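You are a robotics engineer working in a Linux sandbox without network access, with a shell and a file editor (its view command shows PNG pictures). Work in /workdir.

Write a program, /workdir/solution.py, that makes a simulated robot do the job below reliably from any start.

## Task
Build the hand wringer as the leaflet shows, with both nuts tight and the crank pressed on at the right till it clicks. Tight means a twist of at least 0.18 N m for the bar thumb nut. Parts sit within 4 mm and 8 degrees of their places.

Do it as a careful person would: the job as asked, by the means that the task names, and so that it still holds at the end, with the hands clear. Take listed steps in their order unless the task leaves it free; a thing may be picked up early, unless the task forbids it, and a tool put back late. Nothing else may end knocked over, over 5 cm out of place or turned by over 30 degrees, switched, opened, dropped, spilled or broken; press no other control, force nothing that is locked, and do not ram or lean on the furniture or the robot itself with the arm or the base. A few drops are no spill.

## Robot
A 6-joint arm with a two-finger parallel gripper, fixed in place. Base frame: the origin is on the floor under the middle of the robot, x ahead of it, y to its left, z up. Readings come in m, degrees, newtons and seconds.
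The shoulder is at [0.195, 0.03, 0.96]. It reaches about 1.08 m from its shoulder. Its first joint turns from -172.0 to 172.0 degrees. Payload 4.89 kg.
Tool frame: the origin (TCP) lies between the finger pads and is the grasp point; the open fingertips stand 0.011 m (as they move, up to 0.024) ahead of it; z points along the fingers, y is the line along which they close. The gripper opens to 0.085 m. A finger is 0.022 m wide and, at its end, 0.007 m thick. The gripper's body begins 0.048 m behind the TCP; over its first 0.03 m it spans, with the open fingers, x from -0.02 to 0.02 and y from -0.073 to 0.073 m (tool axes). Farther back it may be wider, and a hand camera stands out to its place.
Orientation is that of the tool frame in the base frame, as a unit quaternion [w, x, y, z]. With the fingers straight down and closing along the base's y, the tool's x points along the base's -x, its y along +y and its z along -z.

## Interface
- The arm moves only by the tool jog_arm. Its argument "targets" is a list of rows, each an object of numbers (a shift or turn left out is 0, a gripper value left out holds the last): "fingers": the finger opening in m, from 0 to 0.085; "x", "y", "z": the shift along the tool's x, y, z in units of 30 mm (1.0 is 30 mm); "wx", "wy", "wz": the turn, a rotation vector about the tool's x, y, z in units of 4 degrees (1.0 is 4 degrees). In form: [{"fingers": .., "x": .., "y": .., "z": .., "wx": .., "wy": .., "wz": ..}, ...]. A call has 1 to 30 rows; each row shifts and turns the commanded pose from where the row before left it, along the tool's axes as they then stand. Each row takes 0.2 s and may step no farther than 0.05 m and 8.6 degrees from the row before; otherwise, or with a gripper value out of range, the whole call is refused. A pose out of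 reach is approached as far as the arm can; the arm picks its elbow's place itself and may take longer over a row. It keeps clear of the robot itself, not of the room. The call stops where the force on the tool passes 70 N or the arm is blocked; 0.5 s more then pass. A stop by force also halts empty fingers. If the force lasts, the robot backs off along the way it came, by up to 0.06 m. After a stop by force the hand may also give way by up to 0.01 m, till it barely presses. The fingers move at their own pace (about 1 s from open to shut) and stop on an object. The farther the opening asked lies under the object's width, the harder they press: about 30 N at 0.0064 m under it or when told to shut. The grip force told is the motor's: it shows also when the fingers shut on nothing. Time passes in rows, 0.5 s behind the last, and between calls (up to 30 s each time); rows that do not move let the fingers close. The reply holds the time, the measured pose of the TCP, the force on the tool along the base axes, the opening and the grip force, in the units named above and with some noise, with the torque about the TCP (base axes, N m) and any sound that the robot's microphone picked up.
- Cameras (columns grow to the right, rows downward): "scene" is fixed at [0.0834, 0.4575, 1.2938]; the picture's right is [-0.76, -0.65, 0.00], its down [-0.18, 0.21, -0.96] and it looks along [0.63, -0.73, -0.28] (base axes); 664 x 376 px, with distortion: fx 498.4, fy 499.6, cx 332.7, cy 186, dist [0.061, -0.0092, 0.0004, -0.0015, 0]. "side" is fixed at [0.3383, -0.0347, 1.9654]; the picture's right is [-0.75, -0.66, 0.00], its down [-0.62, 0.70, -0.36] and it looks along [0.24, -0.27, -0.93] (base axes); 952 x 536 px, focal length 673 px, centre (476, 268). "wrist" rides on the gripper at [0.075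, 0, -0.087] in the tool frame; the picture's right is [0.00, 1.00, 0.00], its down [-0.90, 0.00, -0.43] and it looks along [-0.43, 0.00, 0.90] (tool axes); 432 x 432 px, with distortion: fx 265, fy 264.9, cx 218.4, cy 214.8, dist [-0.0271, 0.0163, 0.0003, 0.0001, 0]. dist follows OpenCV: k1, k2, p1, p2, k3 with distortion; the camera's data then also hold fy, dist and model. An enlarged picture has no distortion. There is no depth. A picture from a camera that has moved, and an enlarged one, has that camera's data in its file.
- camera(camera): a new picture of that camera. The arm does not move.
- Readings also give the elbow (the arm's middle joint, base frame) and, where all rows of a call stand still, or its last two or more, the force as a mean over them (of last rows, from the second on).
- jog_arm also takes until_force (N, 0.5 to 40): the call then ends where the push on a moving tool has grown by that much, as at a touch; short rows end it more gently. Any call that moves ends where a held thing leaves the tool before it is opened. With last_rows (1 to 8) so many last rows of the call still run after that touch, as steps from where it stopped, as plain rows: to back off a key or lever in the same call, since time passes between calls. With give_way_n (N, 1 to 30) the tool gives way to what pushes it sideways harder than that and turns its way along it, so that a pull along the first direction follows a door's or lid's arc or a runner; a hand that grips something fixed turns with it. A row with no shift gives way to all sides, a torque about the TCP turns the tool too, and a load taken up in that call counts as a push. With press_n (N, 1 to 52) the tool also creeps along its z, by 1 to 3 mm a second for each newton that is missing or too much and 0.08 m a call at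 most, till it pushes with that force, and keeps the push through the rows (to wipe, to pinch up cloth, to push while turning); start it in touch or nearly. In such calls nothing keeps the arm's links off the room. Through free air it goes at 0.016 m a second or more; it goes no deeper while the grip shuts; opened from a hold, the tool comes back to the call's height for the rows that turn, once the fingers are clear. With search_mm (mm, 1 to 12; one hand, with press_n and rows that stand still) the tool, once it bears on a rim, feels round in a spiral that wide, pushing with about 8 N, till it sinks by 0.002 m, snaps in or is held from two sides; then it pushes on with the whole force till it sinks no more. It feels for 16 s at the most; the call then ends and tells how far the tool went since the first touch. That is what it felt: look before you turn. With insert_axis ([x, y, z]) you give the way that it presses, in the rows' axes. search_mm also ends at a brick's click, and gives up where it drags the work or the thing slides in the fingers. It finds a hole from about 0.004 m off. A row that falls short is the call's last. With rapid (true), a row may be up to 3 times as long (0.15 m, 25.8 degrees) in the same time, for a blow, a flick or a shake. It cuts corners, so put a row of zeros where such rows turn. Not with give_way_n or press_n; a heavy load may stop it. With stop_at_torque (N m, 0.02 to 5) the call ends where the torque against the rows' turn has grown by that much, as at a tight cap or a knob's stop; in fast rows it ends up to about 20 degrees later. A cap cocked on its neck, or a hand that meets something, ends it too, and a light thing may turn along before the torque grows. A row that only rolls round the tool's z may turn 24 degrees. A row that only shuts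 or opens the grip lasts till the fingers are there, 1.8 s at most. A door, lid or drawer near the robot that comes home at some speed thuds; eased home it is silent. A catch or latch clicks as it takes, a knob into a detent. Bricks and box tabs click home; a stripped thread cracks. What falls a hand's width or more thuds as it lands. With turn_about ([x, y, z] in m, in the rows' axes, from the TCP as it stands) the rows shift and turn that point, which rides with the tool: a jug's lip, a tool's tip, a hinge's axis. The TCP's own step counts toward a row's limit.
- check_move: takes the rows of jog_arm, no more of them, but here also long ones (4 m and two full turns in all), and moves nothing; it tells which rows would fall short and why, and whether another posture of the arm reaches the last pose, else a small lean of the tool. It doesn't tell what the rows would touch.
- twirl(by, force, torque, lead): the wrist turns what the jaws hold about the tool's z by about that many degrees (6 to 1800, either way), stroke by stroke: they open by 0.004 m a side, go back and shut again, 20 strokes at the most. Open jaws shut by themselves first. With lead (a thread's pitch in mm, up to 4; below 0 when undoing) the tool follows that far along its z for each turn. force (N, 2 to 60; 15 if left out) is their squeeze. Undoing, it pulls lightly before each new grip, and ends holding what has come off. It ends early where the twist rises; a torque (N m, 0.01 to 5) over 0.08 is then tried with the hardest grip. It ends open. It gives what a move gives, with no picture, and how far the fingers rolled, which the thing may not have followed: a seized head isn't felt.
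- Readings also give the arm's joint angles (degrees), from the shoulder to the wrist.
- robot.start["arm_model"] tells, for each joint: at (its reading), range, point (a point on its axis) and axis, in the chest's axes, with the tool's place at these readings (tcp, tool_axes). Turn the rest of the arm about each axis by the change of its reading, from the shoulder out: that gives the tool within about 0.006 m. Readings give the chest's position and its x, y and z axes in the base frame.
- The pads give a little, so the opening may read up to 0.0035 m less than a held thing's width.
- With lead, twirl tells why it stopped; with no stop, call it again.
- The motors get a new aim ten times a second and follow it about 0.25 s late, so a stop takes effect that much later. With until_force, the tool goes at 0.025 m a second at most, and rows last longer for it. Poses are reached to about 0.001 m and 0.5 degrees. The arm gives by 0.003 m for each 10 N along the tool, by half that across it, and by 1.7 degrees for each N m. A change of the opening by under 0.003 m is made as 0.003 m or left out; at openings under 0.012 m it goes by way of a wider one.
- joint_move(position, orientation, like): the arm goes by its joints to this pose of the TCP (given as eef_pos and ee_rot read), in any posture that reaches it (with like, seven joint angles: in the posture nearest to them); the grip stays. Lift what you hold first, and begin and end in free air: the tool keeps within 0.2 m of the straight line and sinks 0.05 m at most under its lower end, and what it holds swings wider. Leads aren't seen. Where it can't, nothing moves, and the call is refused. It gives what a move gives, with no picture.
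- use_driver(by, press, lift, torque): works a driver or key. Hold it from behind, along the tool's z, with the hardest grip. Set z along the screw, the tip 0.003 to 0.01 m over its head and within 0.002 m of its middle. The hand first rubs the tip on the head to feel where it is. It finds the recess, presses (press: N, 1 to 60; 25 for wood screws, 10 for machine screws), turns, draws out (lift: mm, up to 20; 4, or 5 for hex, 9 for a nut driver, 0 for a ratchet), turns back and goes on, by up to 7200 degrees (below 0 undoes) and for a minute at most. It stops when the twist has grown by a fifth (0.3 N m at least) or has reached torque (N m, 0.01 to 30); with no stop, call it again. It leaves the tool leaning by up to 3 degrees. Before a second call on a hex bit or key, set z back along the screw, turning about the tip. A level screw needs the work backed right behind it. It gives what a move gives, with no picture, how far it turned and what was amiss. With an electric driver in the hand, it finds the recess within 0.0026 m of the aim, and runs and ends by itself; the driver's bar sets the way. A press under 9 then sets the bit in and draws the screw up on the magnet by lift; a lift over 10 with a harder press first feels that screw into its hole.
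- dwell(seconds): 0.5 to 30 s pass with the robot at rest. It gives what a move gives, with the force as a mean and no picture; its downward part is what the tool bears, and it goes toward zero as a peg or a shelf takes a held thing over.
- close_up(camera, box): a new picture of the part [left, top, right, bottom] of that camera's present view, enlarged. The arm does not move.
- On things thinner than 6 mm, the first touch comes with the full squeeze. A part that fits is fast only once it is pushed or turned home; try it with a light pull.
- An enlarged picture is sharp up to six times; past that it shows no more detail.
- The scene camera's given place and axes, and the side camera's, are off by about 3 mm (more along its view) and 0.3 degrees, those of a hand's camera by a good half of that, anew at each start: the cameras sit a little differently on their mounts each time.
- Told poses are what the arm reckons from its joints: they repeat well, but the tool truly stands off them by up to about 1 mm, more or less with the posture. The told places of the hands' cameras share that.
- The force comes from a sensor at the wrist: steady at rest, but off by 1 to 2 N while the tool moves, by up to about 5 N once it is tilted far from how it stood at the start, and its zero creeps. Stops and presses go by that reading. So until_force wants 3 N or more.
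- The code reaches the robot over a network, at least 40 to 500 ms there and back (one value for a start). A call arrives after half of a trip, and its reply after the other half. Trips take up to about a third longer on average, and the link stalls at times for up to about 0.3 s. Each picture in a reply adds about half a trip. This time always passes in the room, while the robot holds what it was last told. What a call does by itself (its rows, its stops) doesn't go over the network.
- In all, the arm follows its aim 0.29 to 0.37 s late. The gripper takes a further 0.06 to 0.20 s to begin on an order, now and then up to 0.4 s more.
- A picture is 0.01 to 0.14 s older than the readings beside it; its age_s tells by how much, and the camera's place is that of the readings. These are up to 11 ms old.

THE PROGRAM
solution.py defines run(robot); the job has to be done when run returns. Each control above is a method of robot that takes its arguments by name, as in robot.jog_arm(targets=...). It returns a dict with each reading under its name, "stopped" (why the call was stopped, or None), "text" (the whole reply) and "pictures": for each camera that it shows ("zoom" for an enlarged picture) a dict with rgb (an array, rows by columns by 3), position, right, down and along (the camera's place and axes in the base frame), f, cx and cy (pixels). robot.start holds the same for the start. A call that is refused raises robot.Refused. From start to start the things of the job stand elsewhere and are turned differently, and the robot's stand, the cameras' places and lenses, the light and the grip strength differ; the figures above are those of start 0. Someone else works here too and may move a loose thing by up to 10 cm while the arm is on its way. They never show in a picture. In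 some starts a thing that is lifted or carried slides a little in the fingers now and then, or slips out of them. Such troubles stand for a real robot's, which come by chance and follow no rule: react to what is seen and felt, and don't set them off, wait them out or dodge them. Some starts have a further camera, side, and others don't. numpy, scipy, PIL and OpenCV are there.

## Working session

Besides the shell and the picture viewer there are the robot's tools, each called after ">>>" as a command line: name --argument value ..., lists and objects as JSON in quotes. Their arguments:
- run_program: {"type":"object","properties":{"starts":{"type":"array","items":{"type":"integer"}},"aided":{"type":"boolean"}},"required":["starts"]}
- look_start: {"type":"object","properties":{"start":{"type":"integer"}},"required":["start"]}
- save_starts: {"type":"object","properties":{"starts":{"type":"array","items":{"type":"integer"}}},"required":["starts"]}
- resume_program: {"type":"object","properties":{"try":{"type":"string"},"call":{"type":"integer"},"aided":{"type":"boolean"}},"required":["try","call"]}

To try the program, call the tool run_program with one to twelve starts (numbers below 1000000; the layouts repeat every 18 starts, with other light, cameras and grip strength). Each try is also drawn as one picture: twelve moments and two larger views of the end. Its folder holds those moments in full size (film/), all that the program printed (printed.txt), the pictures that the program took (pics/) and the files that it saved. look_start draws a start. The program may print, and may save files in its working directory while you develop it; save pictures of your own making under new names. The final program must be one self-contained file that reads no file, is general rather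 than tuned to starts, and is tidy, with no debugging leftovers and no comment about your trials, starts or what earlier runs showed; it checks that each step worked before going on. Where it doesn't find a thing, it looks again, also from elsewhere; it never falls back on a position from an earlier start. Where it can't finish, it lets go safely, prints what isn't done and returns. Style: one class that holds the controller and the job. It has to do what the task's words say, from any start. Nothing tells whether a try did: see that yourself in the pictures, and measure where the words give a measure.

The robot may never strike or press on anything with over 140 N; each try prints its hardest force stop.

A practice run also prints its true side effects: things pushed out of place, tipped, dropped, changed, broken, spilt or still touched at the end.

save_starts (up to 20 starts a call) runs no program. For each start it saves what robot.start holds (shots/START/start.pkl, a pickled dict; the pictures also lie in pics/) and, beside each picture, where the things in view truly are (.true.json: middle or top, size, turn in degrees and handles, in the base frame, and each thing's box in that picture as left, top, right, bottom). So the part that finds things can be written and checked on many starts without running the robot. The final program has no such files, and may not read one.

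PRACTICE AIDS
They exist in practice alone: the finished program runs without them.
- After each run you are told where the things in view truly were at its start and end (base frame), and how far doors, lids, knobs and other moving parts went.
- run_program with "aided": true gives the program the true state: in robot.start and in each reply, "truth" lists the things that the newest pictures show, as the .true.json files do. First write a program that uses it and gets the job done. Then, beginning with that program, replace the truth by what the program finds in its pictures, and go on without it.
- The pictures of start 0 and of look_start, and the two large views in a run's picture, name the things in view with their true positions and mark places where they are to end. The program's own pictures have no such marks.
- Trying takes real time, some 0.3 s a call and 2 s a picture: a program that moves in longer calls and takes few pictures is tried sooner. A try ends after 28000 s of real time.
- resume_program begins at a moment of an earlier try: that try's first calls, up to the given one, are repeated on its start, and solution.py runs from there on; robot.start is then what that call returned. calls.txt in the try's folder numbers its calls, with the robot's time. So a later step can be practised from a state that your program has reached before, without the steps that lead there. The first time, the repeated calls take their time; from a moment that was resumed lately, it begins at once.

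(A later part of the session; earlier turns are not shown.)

```bash
cd /workdir/dev; cat arm.py; cat spy.py; cat ev.sh
```

```text
DOWN = pose(axes=np.diag([-1.0, 1.0, -1.0]))
OPEN = 85
APPROACH = 45.0
TIP_GAP = 1.4
LEEWAYS = 2.5, 1.0
WORK_LEVEL = 890.0
ROW_UNITS = np.array([1 / 30] * 3 + [np.degrees(1) / 4] * 3)


def facing_down(yaw=0.0, lean=0.0):
    """The tool's axes with the fingers down, leaning by some degrees the way the hand camera looks."""
    return turn(Z, yaw) @ turn(Y, -lean) @ DOWN


def lifted(T, height):
    return shift(z=height) @ T


def blend(A, B, step=40.0, angle=8.0, extra_roll=0.0):
    """Evenly spaced poses after A up to B: the tool's z swings the short way while the tool rolls about it."""
    axis = np.cross(A[:3, 2], B[:3, 2])
    swing = unit(axis) * np.arctan2(np.linalg.norm(axis), A[:3, 2] @ B[:3, 2])
    roll = between(pose(axes=Rotation.from_rotvec(swing).as_matrix()) @ A, B)[5] + np.radians(extra_roll)
    way = B[:3, 3] - A[:3, 3]
    count = max(1, int(np.ceil(max(np.linalg.norm(way) / step,
                                   np.degrees(np.hypot(np.linalg.norm(swing), roll)) / angle))))
    return [pose(A[:3, 3] + way * t, Rotation.from_rotvec(swing * t).as_matrix() @ A[:3, :3]
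                 @ Rotation.from_rotvec(Z * roll * t).as_matrix()) for t in np.arange(1, count + 1) / count]


class Unfinished(Exception):
    """The job can't be taken further."""


class Wringer:
    """Controls the arm and builds the hand wringer."""

    def __init__(self, robot):
        self.robot = robot
        self.reading = robot.start
        self.aim = self.tool
        first = make_view(robot.start['pictures']['wrist'])
        self.lens = SimpleNamespace(f=first.f, centre=first.centre, size=first.size)
        self.mounts = [inv(self.tool) @ first.told]
        self.mount = self.mounts[0]
        self.camera_error = np.eye(4)
        self.arm = self.read_arm()
        self.site = self.frame = None
        self.built = []
        self.loose = []
        self.stale = False
        self.snapped = self.fastened = False
        self.held = None
        self.board_colour = np.array([155.0, 146.0, 126.0])
        self.unreached = []
        self.pushed = []
        self.seatings = {}
        self.leeway = LEEWAYS[0]

    # ------------------------------------------------------------ readings and kinematics

    @property
    def tool(self):
        w, x, y, z = self.reading['ee_rot']
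        return pose(1000 * np.array(self.reading['eef_pos']), Rotation.from_quat([x, y, z, w]).as_matrix())

    @property
    def opening(self):
        return 1000 * self.reading['opening']

    @property
    def force(self):
        return np.array(self.reading['ft_force'])

    @property
    def camera(self):
        """The hand camera's true pose in the tool."""
        return self.mount @ self.camera_error

    def read_arm(self):
        model = self.robot.start['arm_model']
        point, side = 1000 * np.array(model['point']), np.array(model['axis'][1])
        flat = point - np.outer(point @ side, side)
        return SimpleNamespace(
            base=point[0] + 1000 * np.array(self.robot.start['chest position']),
            upper=np.linalg.norm(flat[3] - flat[1]), fore=np.linalg.norm(flat[4] - flat[3]),
            offset=(point[5] - point[0]) @ side,
            link=abs((point[6] - point[5]) @ np.array(model['axis'][5])),
            hand=abs((1000 * np.array(model['tcp']) - point[5]) @ np.array(model['axis'][6])),
            roll_limit=model['range'][6][1] - 4)

    def posture(self, T):
        """The last joint's angle and the wrist's joints for a tool pose; None if it is out of reach."""
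        arm, x, z = self.arm, T[:3, 0], T[:3, 2]
        wrist = T[:3, 3] - arm.hand * z - arm.base
        radius = np.hypot(wrist[0], wrist[1])
        if radius < arm.offset + 70 or wrist[0] < 60:
            return None
        heading = np.arctan2(wrist[1], wrist[0]) - np.arcsin(arm.offset / radius)
        side = np.array([-np.sin(heading), np.cos(heading), 0])
        link = unit(np.cross(z, side))
        inner = wrist - arm.link * link
        span = np.linalg.norm(inner - arm.offset * side)
        roll = np.degrees(np.arctan2(np.cross(-link, x) @ z, -link @ x))
        if not 170 < span < arm.upper + arm.fore - 4 or abs(z @ side) > 0.9 or abs(roll) > arm.roll_limit:
            return None
        end = inner - arm.offset * side
        along = (span ** 2 + arm.upper ** 2 - arm.fore ** 2) / (2 * span)
        elbow = unit(end) * along + np.cross(unit(end), side) * np.sqrt(max(arm.upper ** 2 - along ** 2, 0))
        if radius < 450:
            hand = wrist + np.outer((0, 60, 120, 170, 220), z)
            upper_arm = arm.offset * side + np.outer((0, 0.15, 0.3, 0.5, 0.75), elbow)
            if min(cdist(hand, upper_arm).min() - 180, cdist(hand, [0 * Z, -80 * Z]).min() - 230) < 0:
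                return None
        joints = [wrist, (wrist + inner) / 2, inner, (inner + end) / 2, *np.linspace(end, elbow, 6)]
        return SimpleNamespace(roll=roll, spare=arm.upper + arm.fore - span, joints=arm.base + np.array(joints))

    # ------------------------------------------------------------ free space

    def assembly(self):
        return [(FRAME, self.frame)] + [(SHAPES[step.kind], self.frame @ step.seat) for step in self.built]

    def obstacles(self, skip=None):
        return self.assembly() + [(thing.solid, thing.pose) for thing in self.loose if thing is not skip]

    def clearance(self, T, opening, load=None, skip=None, ground=True):
        """The least gap round the hand at a tool pose, and round a load (solid, pose in the tool) in it."""
        posture = self.posture(T)
        if posture is None or any(np.less(apart(T, other), (25, 12)).all() for other in self.unreached):
            return -np.inf
        if self.frame is None:
            return np.inf
        hand = hand_shape(round(opening))
        joints = apply(inv(self.site), posture.joints)
        least = min(distance(ROOM, joints).min() - 60, distance(GROUND, joints).min() - 90,
                    distance(FRAME, apply(inv(self.frame), posture.joints)).min() - 75)
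        for solid, place in [(hand, T)] + ([(load[0], T @ load[1])] if load else []):
            least = min(least, distance(ROOM, apply(inv(self.site) @ place, solid.dots[::2])).min(),
                        *(gap(solid, place, *other) for other in self.obstacles(skip)))
            if ground:
                least = min(least, self.height(solid, place))
        return least

    def height(self, solid, place):
        """How far a solid stands above the board and the bench."""
        points = apply(inv(self.site) @ place, solid.dots)
        return distance(GROUND, points[points[:, 2] < points[:, 2].min() + 14]).min()

    @property
    def load(self):
        return (SHAPES[self.held.kind], self.held.pose) if self.held else None

    def trace(self, corners):
        """Poses along straight legs, rolling the way the last joint allows; None if some are out of reach."""
        path = [corners[0]]
        for corner in corners[1:]:
            for extra_roll in (0, 360, -360):
                leg = blend(path[-1], corner, extra_roll=extra_roll)
                postures = [self.posture(T) for T in leg]
                if all(postures) and np.abs(np.diff([p.roll for p in postures] + [postures[-1].roll])).max() < 60:
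                    before = self.posture(path[-1])
                    if before is None or abs(before.roll - postures[0].roll) < 60:
                        path += leg
                        break
            else:
                return None
        return path[1:]

    def raised(self, T, level):
        """The pose above T at a level, drawn towards the robot as far as its reach asks."""
        above = lifted(T, max(0.0, level - T[2, 3]))
        inward = unit((self.arm.base - T[:3, 3]) * (1, 1, 0))
        for pull in range(0, 300, 20):
            if self.posture(pose(inward * pull) @ above):
                return pose(inward * pull) @ above
        return above

    def ways(self, start, goal):
        """The corners of some ways between two poses, the lowest and most direct first."""
        floor = self.frame[2, 3] if self.frame is not None else start[2, 3] - 250
        yield [start, goal]
        for level in floor + np.array([90, 160, 230, 270, 320]):
            up, over = self.raised(start, level), self.raised(goal, level)
            yield from ([start, over, goal], [start, up, goal], [start, up, over, goal])
        for level in (230, 300) if self.frame is not None else ():
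            up, over = self.raised(start, floor + level), self.raised(goal, floor + level)
            front = apply(self.site, (-130, -60, level))
            yield [start, up, pose(front, up[:3, :3]), pose(front, over[:3, :3]), over, goal]
            yield [start, up, pose(front) @ DOWN, over, goal]

    def route(self, goal, opening):
        """A clear path from the present aim to a goal, with a step aside at one end where that is hemmed in."""
        start = self.aim
        ends = [self.clearance(T, opening, self.load) for T in (start, goal)]
        if ends[1] == -np.inf:
            return None
        asides = [pose(60 * side + 30 * Z) for side in (-X, Y, -Y, X)]
        legs = [(start, goal)] + [(start, A @ goal) for A in asides] + [(A @ start, goal) for A in asides]
        for growth, leg in product((0.1, 0.01), legs):
            for corners in self.ways(*leg):
                corners = [start, *corners, goal]
                corners = [T for i, T in enumerate(corners) if i == 0 or sum(apart(corners[i - 1], T)) > 0.01]
                path = self.trace(corners) if len(corners) > 1 else [goal]
                if path and all(self.clearance(T, opening, self.load) >= self.margin(T, (start, goal), ends, growth)
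                                for A, B in zip([start] + path, path) for T in blend(A, B, 14, 4.1)):
                    return path
        return None

    @staticmethod
    def margin(T, ends, gaps, growth):
        """The gap asked of a path: 12 mm, and less close to an end that has less itself."""
        return min(12.0, *(max(g, -5) - 1 + growth * np.linalg.norm(T[:3, 3] - E[:3, 3]) for E, g in zip(ends, gaps)))

    # ------------------------------------------------------------ moving

    def jog(self, path, fingers=None, **options):
        """Runs the tool through poses; tells whether it got to the last."""
        for first in range(0, len(path), 30):
            poses = path[first:first + 30]
            rows = [dict(zip(('x', 'y', 'z', 'wx', 'wy', 'wz'), map(float, between(A, B) * ROW_UNITS)))
                    for A, B in zip([self.aim] + poses, poses)]
            if fingers is not None:
                rows[0]['fingers'] = float(fingers) / 1000
            self.reading = self.robot.jog_arm(targets=rows, **options)
            self.snapped |= 'snap' in self.reading['text'] or 'click' in self.reading['text']
            off, askew = apart(self.tool, poses[-1])
            beyond = 'out of reach' in self.reading['text']
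            if beyond and (off > 3 or askew > 2):
                self.unreached.append(poses[-1])
            if self.reading['stopped'] or off > (3 if beyond else 20) or askew > (2 if beyond else 5):
                if not self.reading['stopped']: log('JOG FAIL', round(off), round(askew), brief(self.reading))  #DEV
                self.aim = self.tool
                return False
            self.aim = poses[-1]
        return True

    def line(self, goal, step=40.0, **options):
        return self.jog(blend(self.aim, goal, step), **options)

    def fingers(self, opening):
        self.jog([self.aim], fingers=np.clip(opening, 0, OPEN))

    def travel(self, goal, opening=None):
        """Goes to a pose through free air."""
        path = self.route(goal, max(self.opening, opening or 0))
        if path is None: log('NO ROUTE', show(inv(self.frame) @ self.aim), show(inv(self.frame) @ goal), [round(self.clearance(T, max(self.opening, opening or 0), self.load), 1) for T in (self.aim, goal)])  #DEV
        if path is None:
            self.unreached.append(goal)
        if path is None or not self.jog(path + [goal], fingers=opening):
            return False
        off, askew = apart(self.tool, goal)
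        if off > 1.5 or askew > 0.8:
            self.aim = self.tool
        return True

    # ------------------------------------------------------------ taking pictures

    def window(self, tool, point, size):
        """The middle and half width (px) of a place in the hand camera's picture."""
        seen = apply(inv(tool @ self.camera), point)
        return project(self.lens, seen), self.lens.f * size / 2 / max(seen[2], 1.0)

    def snap(self, point=None, size=None, corners=None):
        """An enlarged picture of a place or between corners, or the whole picture without its distortion."""
        width = self.lens.size.min()
        middle, half = self.window(self.tool, point, size) if size else (self.lens.size / 2, width / 2)
        half = np.clip(half, width / 12, width / 2)
        middle = np.clip(middle, half, self.lens.size - half)
        corners = [int(round(c)) for c in corners or np.r_[middle - half, middle + half]]
        view = make_view(self.robot.close_up(camera='wrist', box=corners)['pictures']['zoom'])
        self.mounts.append(inv(self.tool) @ view.told)
        self.mount = self.mounts[0] @ small(np.mean([between(self.mounts[0], M) for M in self.mounts], axis=0))
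        view.tool, view.opening = view.told @ inv(self.mount), self.opening
        view.eye = view.told @ self.camera_error
        return view

    def stations(self, point, size, count):
        """Tool poses that show a place from well spread directions, past the fingers and the frame."""
        radial = np.degrees(np.arctan2(*(point - self.arm.base)[1::-1]))
        found = []
        for slant, azimuth in [(0, radial)] + list(product((22, 36, 48), radial + np.arange(-180, 180, 36))):
            back = apply(turn(Z, azimuth) @ turn(Y, -slant), Z)
            if self.hidden(point, back, min(size, 40) / 3):
                continue
            for reach, lean, yaw in product((330, 260) if size < 150 else (350, 400), (0, 15, -15, 30),
                                            (radial, azimuth)):
                axes = facing_down(yaw, lean)
                T = pose(point + back * reach - apply(axes, self.camera[:3, 3]), axes[:3, :3])
                (u, v), half = self.window(T, point, size)
                if (half < u < self.lens.size[0] - half and half < v < 0.62 * self.lens.size[1] - 0.45 * half
                        and self.clearance(T, OPEN) >= 14):
                    found.append((back, T, 0.004 * slant + 0.002 * apart(facing_down(radial), axes)[1]))
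                    break
        chosen = []
        while found and len(chosen) < count:
            spread = [min([np.arccos(np.clip(back @ other, -1, 1)) for other, _ in chosen] + [0.8]) - cost
                      for back, _, cost in found]
            chosen.append(found.pop(int(np.argmax(spread)))[:2])
        return [T for _, T in chosen]

    def hidden(self, point, back, radius):
        """Whether the frame, its parts or the room stand between a place and a camera in some direction."""
        eye = point + 330 * back
        rays = point + radius * np.array([0 * Z, X, -X, Y, -Y]) - eye
        return any((cast(solid, apply(inv(T), eye), unit(rays) @ T[:3, :3])[0] < 330 - 2 * radius).any()
                   for solid, T in [(ROOM, self.site)] + self.assembly())


import pickle, time, base64, zlib
CALLS=[0]; SHOT=[0]
def log(*a):
    with open('log.txt','a') as f: print(f'[{CALLS[0]}]',*[x.replace('\n',' | ') if isinstance(x,str) else x for x in a],file=f)
def brief(rep):
    return ' | '.join(l for l in rep['text'].split('\n') if not l.startswith(('ee_rot','joint','elbow','chest','time_s')))[:500]
def show(T):
    b=between(np.eye(4),T); return '('+' '.join(f'{v:.1f}' for v in b[:3])+' / '+' '.join(f'{v:.1f}' for v in np.degrees(b[3:]))+')'
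def keep_views(name,views,items):
    for v in views:
        SHOT[0]+=1
        d={k:getattr(v,k) for k in ('rgb','f','centre','size','told','tool','opening','eye')}
        nm={id(s):k for k,s in SHAPES.items()}; nm[id(FRAME)]='frame'; nm[id(CRADLES)]='cradles'
        d['items']=[(nm[id(s)],T) for s,T in items]; d['others']=[(nm[id(s)],T) for s,T in v.hiders if id(s) in nm]; d['board']=W[0].board_colour
        pickle.dump(d,open(f'v{CALLS[0]:03d}_{SHOT[0]}_{name.replace(" ","_")}.pkl','wb'))
W=[None]; STATE=None
def checkpoint(w,step):
    d={k:getattr(w,k) for k in ('frame','site','built','camera_error','board_colour','mount','arm','lens')}
    d['loose']=[{k:v for k,v in vars(t).items() if k!='solid'} for t in w.loose]
    pickle.dump(d,open(f'state{CALLS[0]}.pkl','wb')); log('=====',step.name,w.reading['time_s'])
def restore(w):
    W[0]=w
    if np.any(DROP): sabotage(w)
    if STATE:
        d=pickle.loads(zlib.decompress(base64.b64decode(STATE)))
        d['loose']=[SimpleNamespace(solid=SHAPES[t['kind']] if t['kind'] else CRADLES,**dict(dict(sure=True),**t)) for t in d['loose']]
        d.pop('aim',0); d.setdefault('site',d['frame']); d['built']=STEPS[:len(d['built'])]; vars(w).update(d); w.find_frame=lambda:0; w.mounts=[w.mount]*20
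class Spy:
    def __init__(s,r):
        s.r=r; s.start=dict(r.start); s.Refused=r.Refused
        if STATE:
            s.start=dict(pickle.loads(zlib.decompress(base64.b64decode(START)))); s.start['pictures']={'wrist':r.camera(camera='wrist')['pictures']['wrist']}
            CALLS[0]=AT+2
            rep=r.dwell(seconds=0.5); s.start.update({k:v for k,v in rep.items() if k!='pictures'})
    def __getattr__(s,n):
        def f(**kw):
            rep=getattr(s.r,n)(**kw); CALLS[0]+=1
            t=rep['text']
            if (rep.get('stopped') and 'until_force' not in kw) or 'heard' in t.lower(): log('!!',n,brief(rep))
            return rep
        return f

DROP=0
def sabotage(w):
    travel=w.travel; done=set(); rng=np.random.default_rng(int(np.asarray(w.robot.start['pictures']['wrist']['rgb']).sum()))
    def t(goal,opening=None):
        key=len(w.built)
        if w.held and key not in done:
            done.add(key); path=w.route(goal,w.opening)
            if path and rng.random()<(DROP if np.isscalar(DROP) else DROP[key]):
                fine=[T for A,B in zip([w.aim]+path,path) for T in blend(A,B,14,4.1)]
                n=rng.integers(0,len(fine))+1
                w.jog(fine[:n][::-2][::-1]); log('DROPPED',w.held.kind,f'{n}/{len(fine)}',show(inv(w.frame)@w.tool@w.held.pose))
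                w.fingers(w.opening+6); w.fingers(0)
                return False
        return travel(goal,opening)
    w.travel=t
#!/bin/bash
# notable events of a run
grep -E 'DROPPED|measure|plan |frame search|NO ROUTE|FAIL|blocked|no seating|follow|lost|lower|inspect|=====|shove|gripped' $1/log.txt | sed -E 's/ +/ /g; s/np.float64//g; s/ eef_pos.*//' | awk '
/=====/ {if(odd) printf "%s", buf; buf=$0 "\n"; odd=0; m=0; next}
/DROPPED|lost|NO ROUTE|FAIL|blocked|no seating|follow|plan None|frame search|shove/ {odd=1}
/lower/ && !/\(0, 0\)/ {odd=1}
/gripped|plan False/ {next}
{l=$0; sub(/^\[[0-9]+\] /,"",l); key=substr(l,1,9); cnt[key]++; buf=buf substr($0,1,150) "\n"}
END {if(odd) printf "%s", buf}'
```

```bash
cd /workdir/dev; sed -n 1,420p job.py
```

```text
    # ------------------------------------------------------------ finding the frame and the parts

    def look(self, point=None, size=None, corners=None):
        """A picture with its paints told apart and the hand taken out."""
        return self.prepared(self.snap(point, size, corners))

    def prepared(self, view):
        paint_maps(view, self.board_colour)
        view.hiders = []
        return knowing(view, [(hand_shape(round(view.opening)), view.tool)])

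    def viewpoint(self, point, back, reach, yaw, lean):
        axes = facing_down(yaw, lean)
        return pose(point + unit(np.array(back)) * reach - apply(axes, self.camera[:3, 3]), axes[:3, :3])

    def find_frame(self):
        """Finds the frame from over the bench's front edge, then measures it and the camera's mount from all round."""
        views = []
        for row in ((-200, -400), (0, -550, -300)):
            for y in row:
                if self.travel(shift(430, y, 1240) @ facing_down(0, 12), OPEN):
                    views.append(self.look())
            seeds = scattered([p for view in views for p in blobs(view, 'green', WORK_LEVEL + 15, 6000)], 40)
            fits = [rough_fit(FRAME, [(Z, 180)], views, p - 15 * Z, 60, np.arange(-60, 61, 6))[0] for p in seeds]
            if not fits:
                continue
            fit = refine(FRAME, max(fits, key=lambda f: f.score).pose, views, (8, 5, 3, 2),
                         (10, 10, 10, 0.3, 0.3, 5), (1.5, 0.2))
            log('frame rough', fit.pose[:3, 3].round(1), round(fit.edges, 2))  #DEV
            if fit.edges > 0.6:
                self.site = self.frame = self.facing(fit.pose)
                if self.calibrate():
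                    return
        raise Unfinished('the frame was not found')

    def calibrate(self):
        point, views = apply(self.frame, (0, 0, 90)), []
        for yaw, lean, back in ((0, -15, (-0.1, 0, 1)), (70, 5, (-0.2, -0.55, 1)), (10, 20, (-0.9, 0, 1)),
                                (-90, 0, (0, 0.5, 1)), (-150, -10, (0.1, 0.1, 1))):
            if self.travel(self.viewpoint(point, back, 330, yaw, lean)):
                views.append(self.look(point, 290))
        fit = refine(FRAME, self.frame, views, (7, 5, 3, 2, 1.4, 1), (5, 5, 5, 0.3, 0.3, 2), (0.3, 0.04), (3, 0.25))
        log('frame', fit.pose[:3, 3].round(1), round(fit.edges, 2), len(views), show(fit.mount))  #DEV
        if len(views) < 3 or fit.edges < 0.6:
            return False
        self.site = self.frame = fit.pose
        self.camera_error = self.camera_error @ fit.mount
        return True

    @staticmethod
    def facing(T):
        """Of the frame's two like poses, the one with its front towards the robot."""
        return T if T[0, 0] > 0 else T @ turn(Z, 180)

    def frame_views(self, count):
        """Pictures of the frame and its surroundings from all round."""
        middle = apply(self.frame, (0, 0, 70))
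        return [self.look(middle, 380) for station in self.stations(apply(self.frame, (0, 0, 195)), 200, count)
                if self.travel(station, OPEN)]

    def follow_frame(self):
        """Measures anew where the frame stands, as it isn't fixed to the board; tells whether it has moved."""
        views, before = self.frame_views(4), self.frame
        if not views:
            return False
        fits = []
        for start in (before, self.facing(rough_fit(FRAME, [(Z, 180)], views, before[:3, 3], 110)[0].pose)):
            parts = [(SHAPES[step.kind], start @ step.seat) for step in self.built]
            fits.append(refine(FRAME, start, [knowing(view, parts) for view in views], (7, 5, 3, 2, 1.4, 1),
                               (6, 6, 0.3, 0.1, 0.1, 3)))
        fit = max(fits, key=lambda f: f.edges)
        log('follow frame', [round(float(f.edges), 2) for f in fits], show(inv(before) @ fit.pose))  #DEV
        if fit.edges > 0.55:
            self.frame = fit.pose
        return differ(FRAME, before, self.frame) > 1

    def ground(self, point):
        """The point of the board, the bench or the frame's base under a point."""
        top = np.r_[point[:2], self.site[2, 3] + 20]
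        drops = [cast(solid, apply(inv(T), top), -Z[None])[0][0] for solid, T in ((GROUND, self.site), (FRAME, self.frame))]
        return top - min(20 - BENCH, *drops) * Z

    def overview(self, y, forward):
        """Two pictures of the bench, side by side, from above a place along it."""
        for back in range(0, 200, 40):
            T = (self.site @ shift(-125 - back + 2 * forward, y * (1 - back / 600), 325)
                 @ facing_down(np.sign(y) * back / 4, 9 + back / 8 + forward / 3))
            if self.clearance(T, OPEN) > 14 and self.travel(T, OPEN):
                width = self.lens.size[0]
                edge = int(0.6 * width)
                return [self.snap(corners=[left, 0, left + edge, edge]) for left in (0, width - edge)]
        return []

    def survey(self, forward=0, mistakes=()):
        """Looks over the whole bench for the parts that are still loose."""
        side = 1 if (inv(self.site) @ self.aim)[1, 3] > 0 else -1
        shots = [view for y in (240, 20, -210, -420)[::side] for view in self.overview(y + 3 * forward, forward)]
        spots = apply(self.site, list(product(range(-200, -70, 20), range(-400, 350, 30), [0])))
        samples = [view.smooth[v, u] for view in shots
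                   for u, v in project(view, apply(inv(view.eye), spots)).astype(int)
                   if 0 <= u < view.size[0] and 0 <= v < 0.8 * view.size[1]]
        if len(samples) > 50 and not self.built:
            self.board_colour = np.median(samples, axis=0)
        self.loose, self.stale = [thing for thing in self.loose if thing.kind is None], False
        views = [knowing(self.prepared(view), self.obstacles()) for view in shots]
        for name in KINDS:
            for fit in self.candidates(name, views, mistakes)[:self.missing(name)]:
                known = len(self.loose)
                self.note_loose(name, fit.pose).sure = fit.colour > 0.4
                views = [knowing(view, [(thing.solid, thing.pose) for thing in self.loose[known:]]) for view in views]
                log('  survey', name, round(fit.colour, 2), show(inv(self.frame) @ fit.pose @ pose(SHAPES[name].centre)))  #DEV

    def missing(self, name):
        return KINDS[name].count - sum(step.kind == name for step in self.built)

    def candidates(self, name, views, mistakes):
        """Rough poses of a kind of part in views of the bench, the likeliest first."""
        sort, solid = KINDS[name], SHAPES[name]
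        seeds = []
        for view, paint in product(views, sort.paints):
            eye = apply(inv(self.site), view.eye[:3, 3])
            for point in blobs(view, paint, self.site[2, 3] + 12, 0.12 * solid.radius ** 2):
                place = apply(inv(self.site), point)
                if (distance(WORK_AREA, place[None])[0] < 0
                        and cast(ROOM, eye, unit(place - eye)[None])[0][0] > np.linalg.norm(place - eye)):
                    seeds.append(point)
        fits, kept = [], []
        for point in scattered(seeds, 0.5 * solid.radius):
            seeing = [view for view in views if shows(view, point)]
            if seeing:
                fits += rough_fit(solid, sort.rests, seeing, self.ground(point), 0.5 * solid.radius + 6, (-3, 0, 4))[:1]
        taken = [apply(thing.pose, solid.centre) for thing in mistakes if thing.kind == name]
        for fit in sorted(fits, key=lambda f: -f.colour):
            middle = apply(fit.pose, solid.centre)
            if fit.colour > 0.1 and all(np.linalg.norm(middle - place) > 0.9 * solid.radius for place in taken):
                kept.append(fit)
                taken.append(middle)
        return kept

    def search_frame(self, name, mistakes):
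        """Looks in, on and behind the frame for a part that has fallen there."""
        sort, solid = KINDS[name], SHAPES[name]
        self.loose = [thing for thing in self.loose if thing.kind != name or thing.sure]
        views = [knowing(view, self.obstacles()) for view in self.frame_views(6)]
        if len(views) < 2:
            return
        points = np.array(list(product(range(-100, 140, 6), range(-180, 181, 6), range(6, 195, 6))), float)
        rests = sort.rests + tuple((apply(turn(X, tilt), Z), 360) for tilt in (-45, -30, -15, 15, 30, 45))
        fits = []
        for spot in hot_spots(views, sort.paints, apply(self.frame, points), solid.radius)[:3]:
            rough = rough_fit(solid, rests, views, spot - 0.6 * min(solid.high - solid.low) * Z,
                              0.4 * solid.radius + 3, range(-12, 13, 4))
            if all(differ(solid, rough[0].pose, thing.pose) > 8 for thing in mistakes):
                fits.append(rough[0])
        log('frame search', name, len(views), [(round(float(f.colour), 2), show(inv(self.frame) @ f.pose)) for f in fits])  #DEV
        keep_views('search ' + name, views, [(solid, f.pose) for f in fits])  #DEV
        fit = max(fits, key=lambda f: f.score, default=None)
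        if fit and fit.colour > 0.05:
            self.note_loose(name, fit.pose).trouble = -3

    def note_loose(self, name, T):
        """Enters a loose part in the map, and the cradles under a roller that lies clear of the board."""
        thing = SimpleNamespace(kind=name, solid=SHAPES[name], pose=T, sure=True, trouble=0)
        self.loose.append(thing)
        if 'roller' in name and not self.built and sum(other.kind is None for other in self.loose) < 2:
            self.loose.append(SimpleNamespace(kind=None, solid=CRADLES, pose=self.levelled(name, T)))
        return thing

    def forget(self, thing):
        self.loose = [other for other in self.loose if other is not thing]

    @staticmethod
    def levelled(name, T):
        """The pose of a round part, spun about its axis so that it stands as upright as it can."""
        axle = KINDS[name].axle
        if axle is None:
            return T
        top, up = (Z if axle @ Y else X), T[2, :3]
        return T @ turn(axle, np.degrees(np.arctan2(np.cross(top, up) @ axle, top @ up)))

    def views_of(self, solid, T, count, skip=None):
        """Enlarged pictures of a solid from several sides."""
        point, size = apply(T, solid.centre), 2.15 * solid.radius + 42
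        views = []
        for station in self.stations(point, size, count + 2):
            if len(views) < count and self.travel(station, OPEN):
                views.append(knowing(self.look(point, size), self.obstacles(skip)))
        return views

    def measure(self, thing):
        """Takes a loose part's exact pose; tells whether it is where the map has it."""
        solid, sort = thing.solid, KINDS[thing.kind]
        views = self.views_of(solid, thing.pose, 3, thing)
        if len(views) < 2:
            return False
        under = np.r_[apply(thing.pose, solid.centre)[:2], apply(thing.pose, solid.hull)[:, 2].min()]
        rests = sort.rests + (((thing.pose[2, :3], 360),) if self.askew(thing) else ())
        span = 0.15 * solid.radius + 15
        fit = fine_fit(solid, views, rough_fit(solid, rests, views, under, span, range(-12, 13, 4)))
        if fit.colour > 0.25 and fit.edges < sort.crisp + 0.12:
            rough = rough_fit(solid, sort.rests, views, self.ground(under), span, count=20)
            fit = max(fit, edge_fit(solid, views, rough), key=lambda f: f.edges)
        if self.end_for_end(thing.kind, fit.pose, views):
            fit.pose = refine(solid, fit.pose @ turn(Z, 180), views, (2, 1.3, 0.8)).pose
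        log('measure', thing.kind, len(views), round(fit.colour, 2), round(fit.edges, 2), show(inv(self.frame) @ fit.pose), round(self.height(solid, fit.pose), 1))  #DEV
        keep_views('measure ' + thing.kind, views, [(solid, fit.pose)]) if fit.edges < sort.crisp + 0.15 or fit.colour < 0.5 else 0  #DEV
        if fit.colour < 0.25 or fit.edges < sort.crisp:
            return False
        thing.pose = self.levelled(thing.kind, lifted(fit.pose, -min(self.height(solid, fit.pose), 0)))
        thing.sure = True
        return True

    @staticmethod
    def end_for_end(name, T, views):
        """Whether the drive roller has its long shaft at the other end than a pose says."""
        if name == 'drive roller': log('shaft', [round(float(evidence(SHAFT_END, T @ spin, views)), 2) for spin in END_FOR_END])  #DEV
        return name == 'drive roller' and evidence(SHAFT_END, T, views) < evidence(SHAFT_END, T @ turn(Z, 180), views)

    @staticmethod
    def askew(thing):
        """Whether a part lies in none of the ways that it would on a flat top."""
        return all(abs(unit(np.array(up, float)) @ thing.pose[2, :3]) < 0.98 for up, _ in KINDS[thing.kind].rests)

    def locate(self, name):
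        """A loose part of a kind, exactly measured; the bench and the frame are searched where the map fails."""
        mistakes = []
        for search in ('map', 0, 'frame', 14, 'frame', 7, 20)[self.stale:]:
            if search == 'frame':
                self.search_frame(name, mistakes)
            elif search != 'map':
                self.survey(search, mistakes)
            things = [thing for thing in self.loose if thing.kind == name]
            if search in ('map', 0) and sum(thing.sure for thing in things) < self.missing(name):
                continue
            for thing in sorted(things, key=lambda t: (t.trouble, np.linalg.norm(t.pose[:3, 3] - self.aim[:3, 3]))):
                if self.measure(thing):
                    return thing
                self.forget(thing)
                if search != 'map':
                    mistakes.append(thing)
        raise Unfinished(f'no {name} was found')

    # ------------------------------------------------------------ planning grips

    def ways_to_lie(self, name, T):
        """The poses that a round part may as well be taken to have."""
        axle = KINDS[name].axle
        if axle is None:
            return [T]
        if abs(T[2, :3] @ axle) > 0.8:
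            return [T @ spin for spin in spins(axle, range(0, 180, 15))]
        return [T @ spin for spin in spins(axle, (0, 12, -12, 24, -24) if axle @ Y else [0])]

    def slant_costs(self, grips, T):
        """What each grip of a part at a pose costs for the tool's slant; infinite where the tips meet the ground."""
        tools = inv(self.site) @ T @ np.array([grip.pose for grip in grips])
        tips = np.array([[(x, y, fingertip(grip.width), 1) for x in (-11, 11)
                          for y in (-grip.width / 2 - 7, grip.width / 2 + 7)] for grip in grips])
        heights = distance(GROUND, np.einsum('nij,nkj->nki', tools, tips)[..., :3].reshape(-1, 3))
        slant = np.degrees(np.arccos(np.clip(-tools[:, 2, 2], -1, 1)))
        return np.where((heights.reshape(-1, 4).min(axis=1) > TIP_GAP) & (slant < 68), slant / 100 + (slant / 60) ** 3,
                        np.inf)

    def grip_options(self, name, T, seats_only):
        grips = [grip for grip in KINDS[name].grips if grip.seats or not seats_only]
        options = [(grip.cost + cost, lie, grip) for lie in self.ways_to_lie(name, T)
                   for grip, cost in zip(grips, self.slant_costs(grips, lie)) if np.isfinite(cost)]
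        return sorted(options, key=lambda option: option[0])

    def access(self, name, T, grip, skip):
        """The opening with which the hand can come to a grip of a part at a pose, or None."""
        tool = T @ grip.pose
        posture = self.posture(tool)
        if (posture is None or posture.spare < 10 or abs(posture.roll) > self.arm.roll_limit - 8
                or self.height(hand_shape(round(grip.width)), tool) < TIP_GAP):
            return None
        for opening in sorted({min(round(grip.width + 2 * play), OPEN) for play in (7, 4.5, 3)}, reverse=True):
            if all(gap(hand_shape(width), grip.pose @ shift(z=-back), SHAPES[name], np.eye(4), 2) > 0.8
                   and self.clearance(tool @ shift(z=-back), width, skip=skip, ground=False) > self.leeway
                   for width, back in ((round(grip.width + 3), 0), (opening, 0), (opening, 18), (opening, APPROACH))):
                return opening
        return None

    def seating(self, step, grip_pose, width, margin, skip=None):
        """The seat (of those alike) that suits a grip best, and how far above it the hand must let go; or None."""
        best = None
        for alike in KINDS[step.kind].alike:
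            seat = self.frame @ step.seat @ alike
            way = self.frame[:3, :3] @ step.way
            tool, opening = seat @ grip_pose, min(width + 5, OPEN)
            posture = self.posture(tool)
            if posture is None or posture.spare < 5 * margin or abs(posture.roll) > self.arm.roll_limit - 4 * margin:
                continue
            cost = (abs(posture.roll) / 200) ** 2
            if best and cost >= best.cost:
                continue
            for drop in range(0, step.drop + 1, 4):
                room = self.clearance(pose(way * drop) @ tool, opening, skip=skip)
                if room > (3 if step.drop else margin):
                    break
            else:
                continue
            if all(self.clearance(pose(way * out) @ tool, width, skip=skip) > margin + 0.5
                   for out in np.linspace(drop, step.stand_off + 20, 8)[1:]):
                best = SimpleNamespace(seat=seat, drop=drop, cost=cost + 0.03 * drop + 0.15 * max(4.5 - room, 0))
        return best

    def direct_plan(self, step, T, skip):
        """A grip that takes a part from a pose straight to its seat."""
        seatings, best = self.seatings, None
        for cost, lie, grip in self.grip_options(step.kind, T, True):
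            if best and cost > best.cost:
                break
            if seatings.get(id(grip), True) is None:
                continue
            opening = self.access(step.kind, lie, grip, skip)
            if opening:
                if id(grip) not in seatings:
                    seatings[id(grip)] = self.seating(step, grip.pose, grip.width, 2.0, skip)
                seating = seatings[id(grip)]
                if seating:
                    cost += (seating.cost + (self.posture(lie @ grip.pose).roll / 300) ** 2
                             + 0.3 * (opening < min(grip.width + 12, OPEN)))
                    if best is None or cost < best.cost:
                        best = SimpleNamespace(cost=cost, lie=lie, grip=grip, opening=opening, target=None)
        return best

    def free_spots(self, solid, skip):
        """Places on the board with room to set a part down and take it anew."""
        spots = []
        for x, y in product(range(-170, -30, 30), range(-350, 300, 35)):
            point = apply(self.site, (x, y, 5))
            room = min([distance(other, apply(inv(T), point)[None])[0] for other, T in self.obstacles(skip)]
                       + [1.5 * (x + 215), 1.5 * (y + 430)]) - min(solid.radius, 45)
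            if room > 8:
                far = np.linalg.norm((point - self.arm.base)[:2])
                spots.append((abs(far - 600) / 8 - min(room, 70), apply(self.site, (x, y, 0))))
        return scattered([point for _, point in sorted(spots, key=lambda spot: spot[0])], 70)

    def free_poses(self, solid, up, skip):
        """Poses of a part that lies free on the board with a side up, at the three best places, and their rank."""
        rest, places = resting(solid, up), []
        for spot in self.free_spots(solid, skip):
            poses = [pose(spot) @ turn(Z, yaw) @ rest for yaw in range(0, 360, 20)]
            poses = [T for T in poses if (apply(inv(self.site) @ T, solid.hull)[:, :2] > (-220, -435)).all()
                     and all(gap(solid, T, *other) > 8 for other in self.obstacles(skip))]
            places += [poses] if poses else []
            if len(places) == 3:
                break
        return [(T, rank) for rank, poses in enumerate(places) for T in poses]

    def detour_plan(self, step, T, skip, turns=3):
        """A grip and a place to set the part down, from where it comes to its seat in fewer grips."""
        sort = KINDS[step.kind]
        now = T[2, :3] @ sort.ready
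        ups = [sort.ready] + [up for up in sort.sides if turns > 1 and now - 0.5 < up @ sort.ready < 0.5
                              and (turns > 2 or up @ sort.ready > now + 0.5)]
        options = self.grip_options(step.kind, T, False)
        for up in sorted(ups, key=lambda up: -up @ sort.ready) if options else ():
            targets = self.free_poses(sort.solid, up, skip)
            if not targets:
                continue
            costs = self.slant_costs([grip for _, _, grip in options], targets[0][0])
            picks, onward = 0, {}
            for i in np.argsort(costs + [option[0] for option in options]):
                _, lie, grip = options[i]
                if not np.isfinite(costs[i]) or picks > 12:
                    break
                opening = self.access(step.kind, lie, grip, skip)
                if not opening:
                    continue
                picks += 1
                for target, _ in sorted(targets, key=lambda t: self.strain(t[0] @ grip.pose) + t[1]):
                    if onward.get(id(target), True) and self.access(step.kind, target, grip, skip):
                        if id(target) not in onward:
                            onward[id(target)] = (self.direct_plan(step, target, skip) if up is sort.ready
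                                                  else self.detour_plan(step, target, skip, turns - 1))
                        if onward[id(target)]:
                            return SimpleNamespace(lie=lie, grip=grip, opening=opening, target=target)
        return None

    def grip_plan(self, step, thing):
        """How to take a part next: with room to spare round the hand, or else closely."""
        self.seatings = {}
        for leeway in LEEWAYS:
            self.leeway = leeway
            plan = self.direct_plan(step, thing.pose, thing) or self.detour_plan(step, thing.pose, thing)
            if plan:
                return plan
        return None

    def openness(self, thing, T):
        """How much room (0 to 1) the hand would have at the grips of a part, were the part at a pose."""
        options = self.grip_options(thing.kind, T, False)
        rooms = [self.clearance(lie @ grip.pose, min(grip.width + 9, OPEN), skip=thing, ground=False)
                 for _, lie, grip in options[:len(options) // 2 + 1:len(options) // 80 + 1]]
        return np.sqrt(np.mean((np.clip(rooms + [0], -6, 6) / 12 + 0.5) ** 2))

    def slides(self, thing, push):
        """Whether a part can slide some way without coming nearer to what it touches, and stays on its ground."""
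        others = self.obstacles(thing) + [(ROOM, self.site)]
        gaps = [min(gap(thing.solid, thing.pose, *other, 3), 1.5) - 0.7 for other in others]
        end = pose(push) @ thing.pose
        return (abs(self.height(thing.solid, end) - self.height(thing.solid, thing.pose)) < 2
                and distance(GROUND, apply(inv(self.site) @ end, thing.solid.hull)).min() > -4
                and (inv(self.site) @ end)[0, 3] > -200
                and all(gap(thing.solid, T, *other, 3) > least for T in blend(thing.pose, end, 7)
                        for other, least in zip(others, gaps)))

    def pushers(self, thing, heading):
        """Poses of the shut fingers, low beside a part, that can push it in a direction."""
        solid, way = thing.solid, apply(turn(Z, heading), X)
        foot = np.r_[apply(thing.pose, solid.centre)[:2], apply(thing.pose, solid.hull)[:, 2].min() + 5]
        for lean, yaw in product((0, 12, -12, 25, -25), heading + np.arange(0, 360, 45)):
            tool = lifted(pose(foot) @ facing_down(yaw, lean) @ shift(z=-fingertip(0)), 0.2 * abs(lean))
            while min(gap(hand_shape(0), tool @ shift(z=-back), solid, thing.pose, 3) for back in (0, 15)) < 2.5:
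                tool = pose(-2.5 * way) @ tool
            if all(self.clearance(tool @ shift(z=-back), 0) > 1.5 for back in (0, 20, APPROACH)):
                yield tool
```

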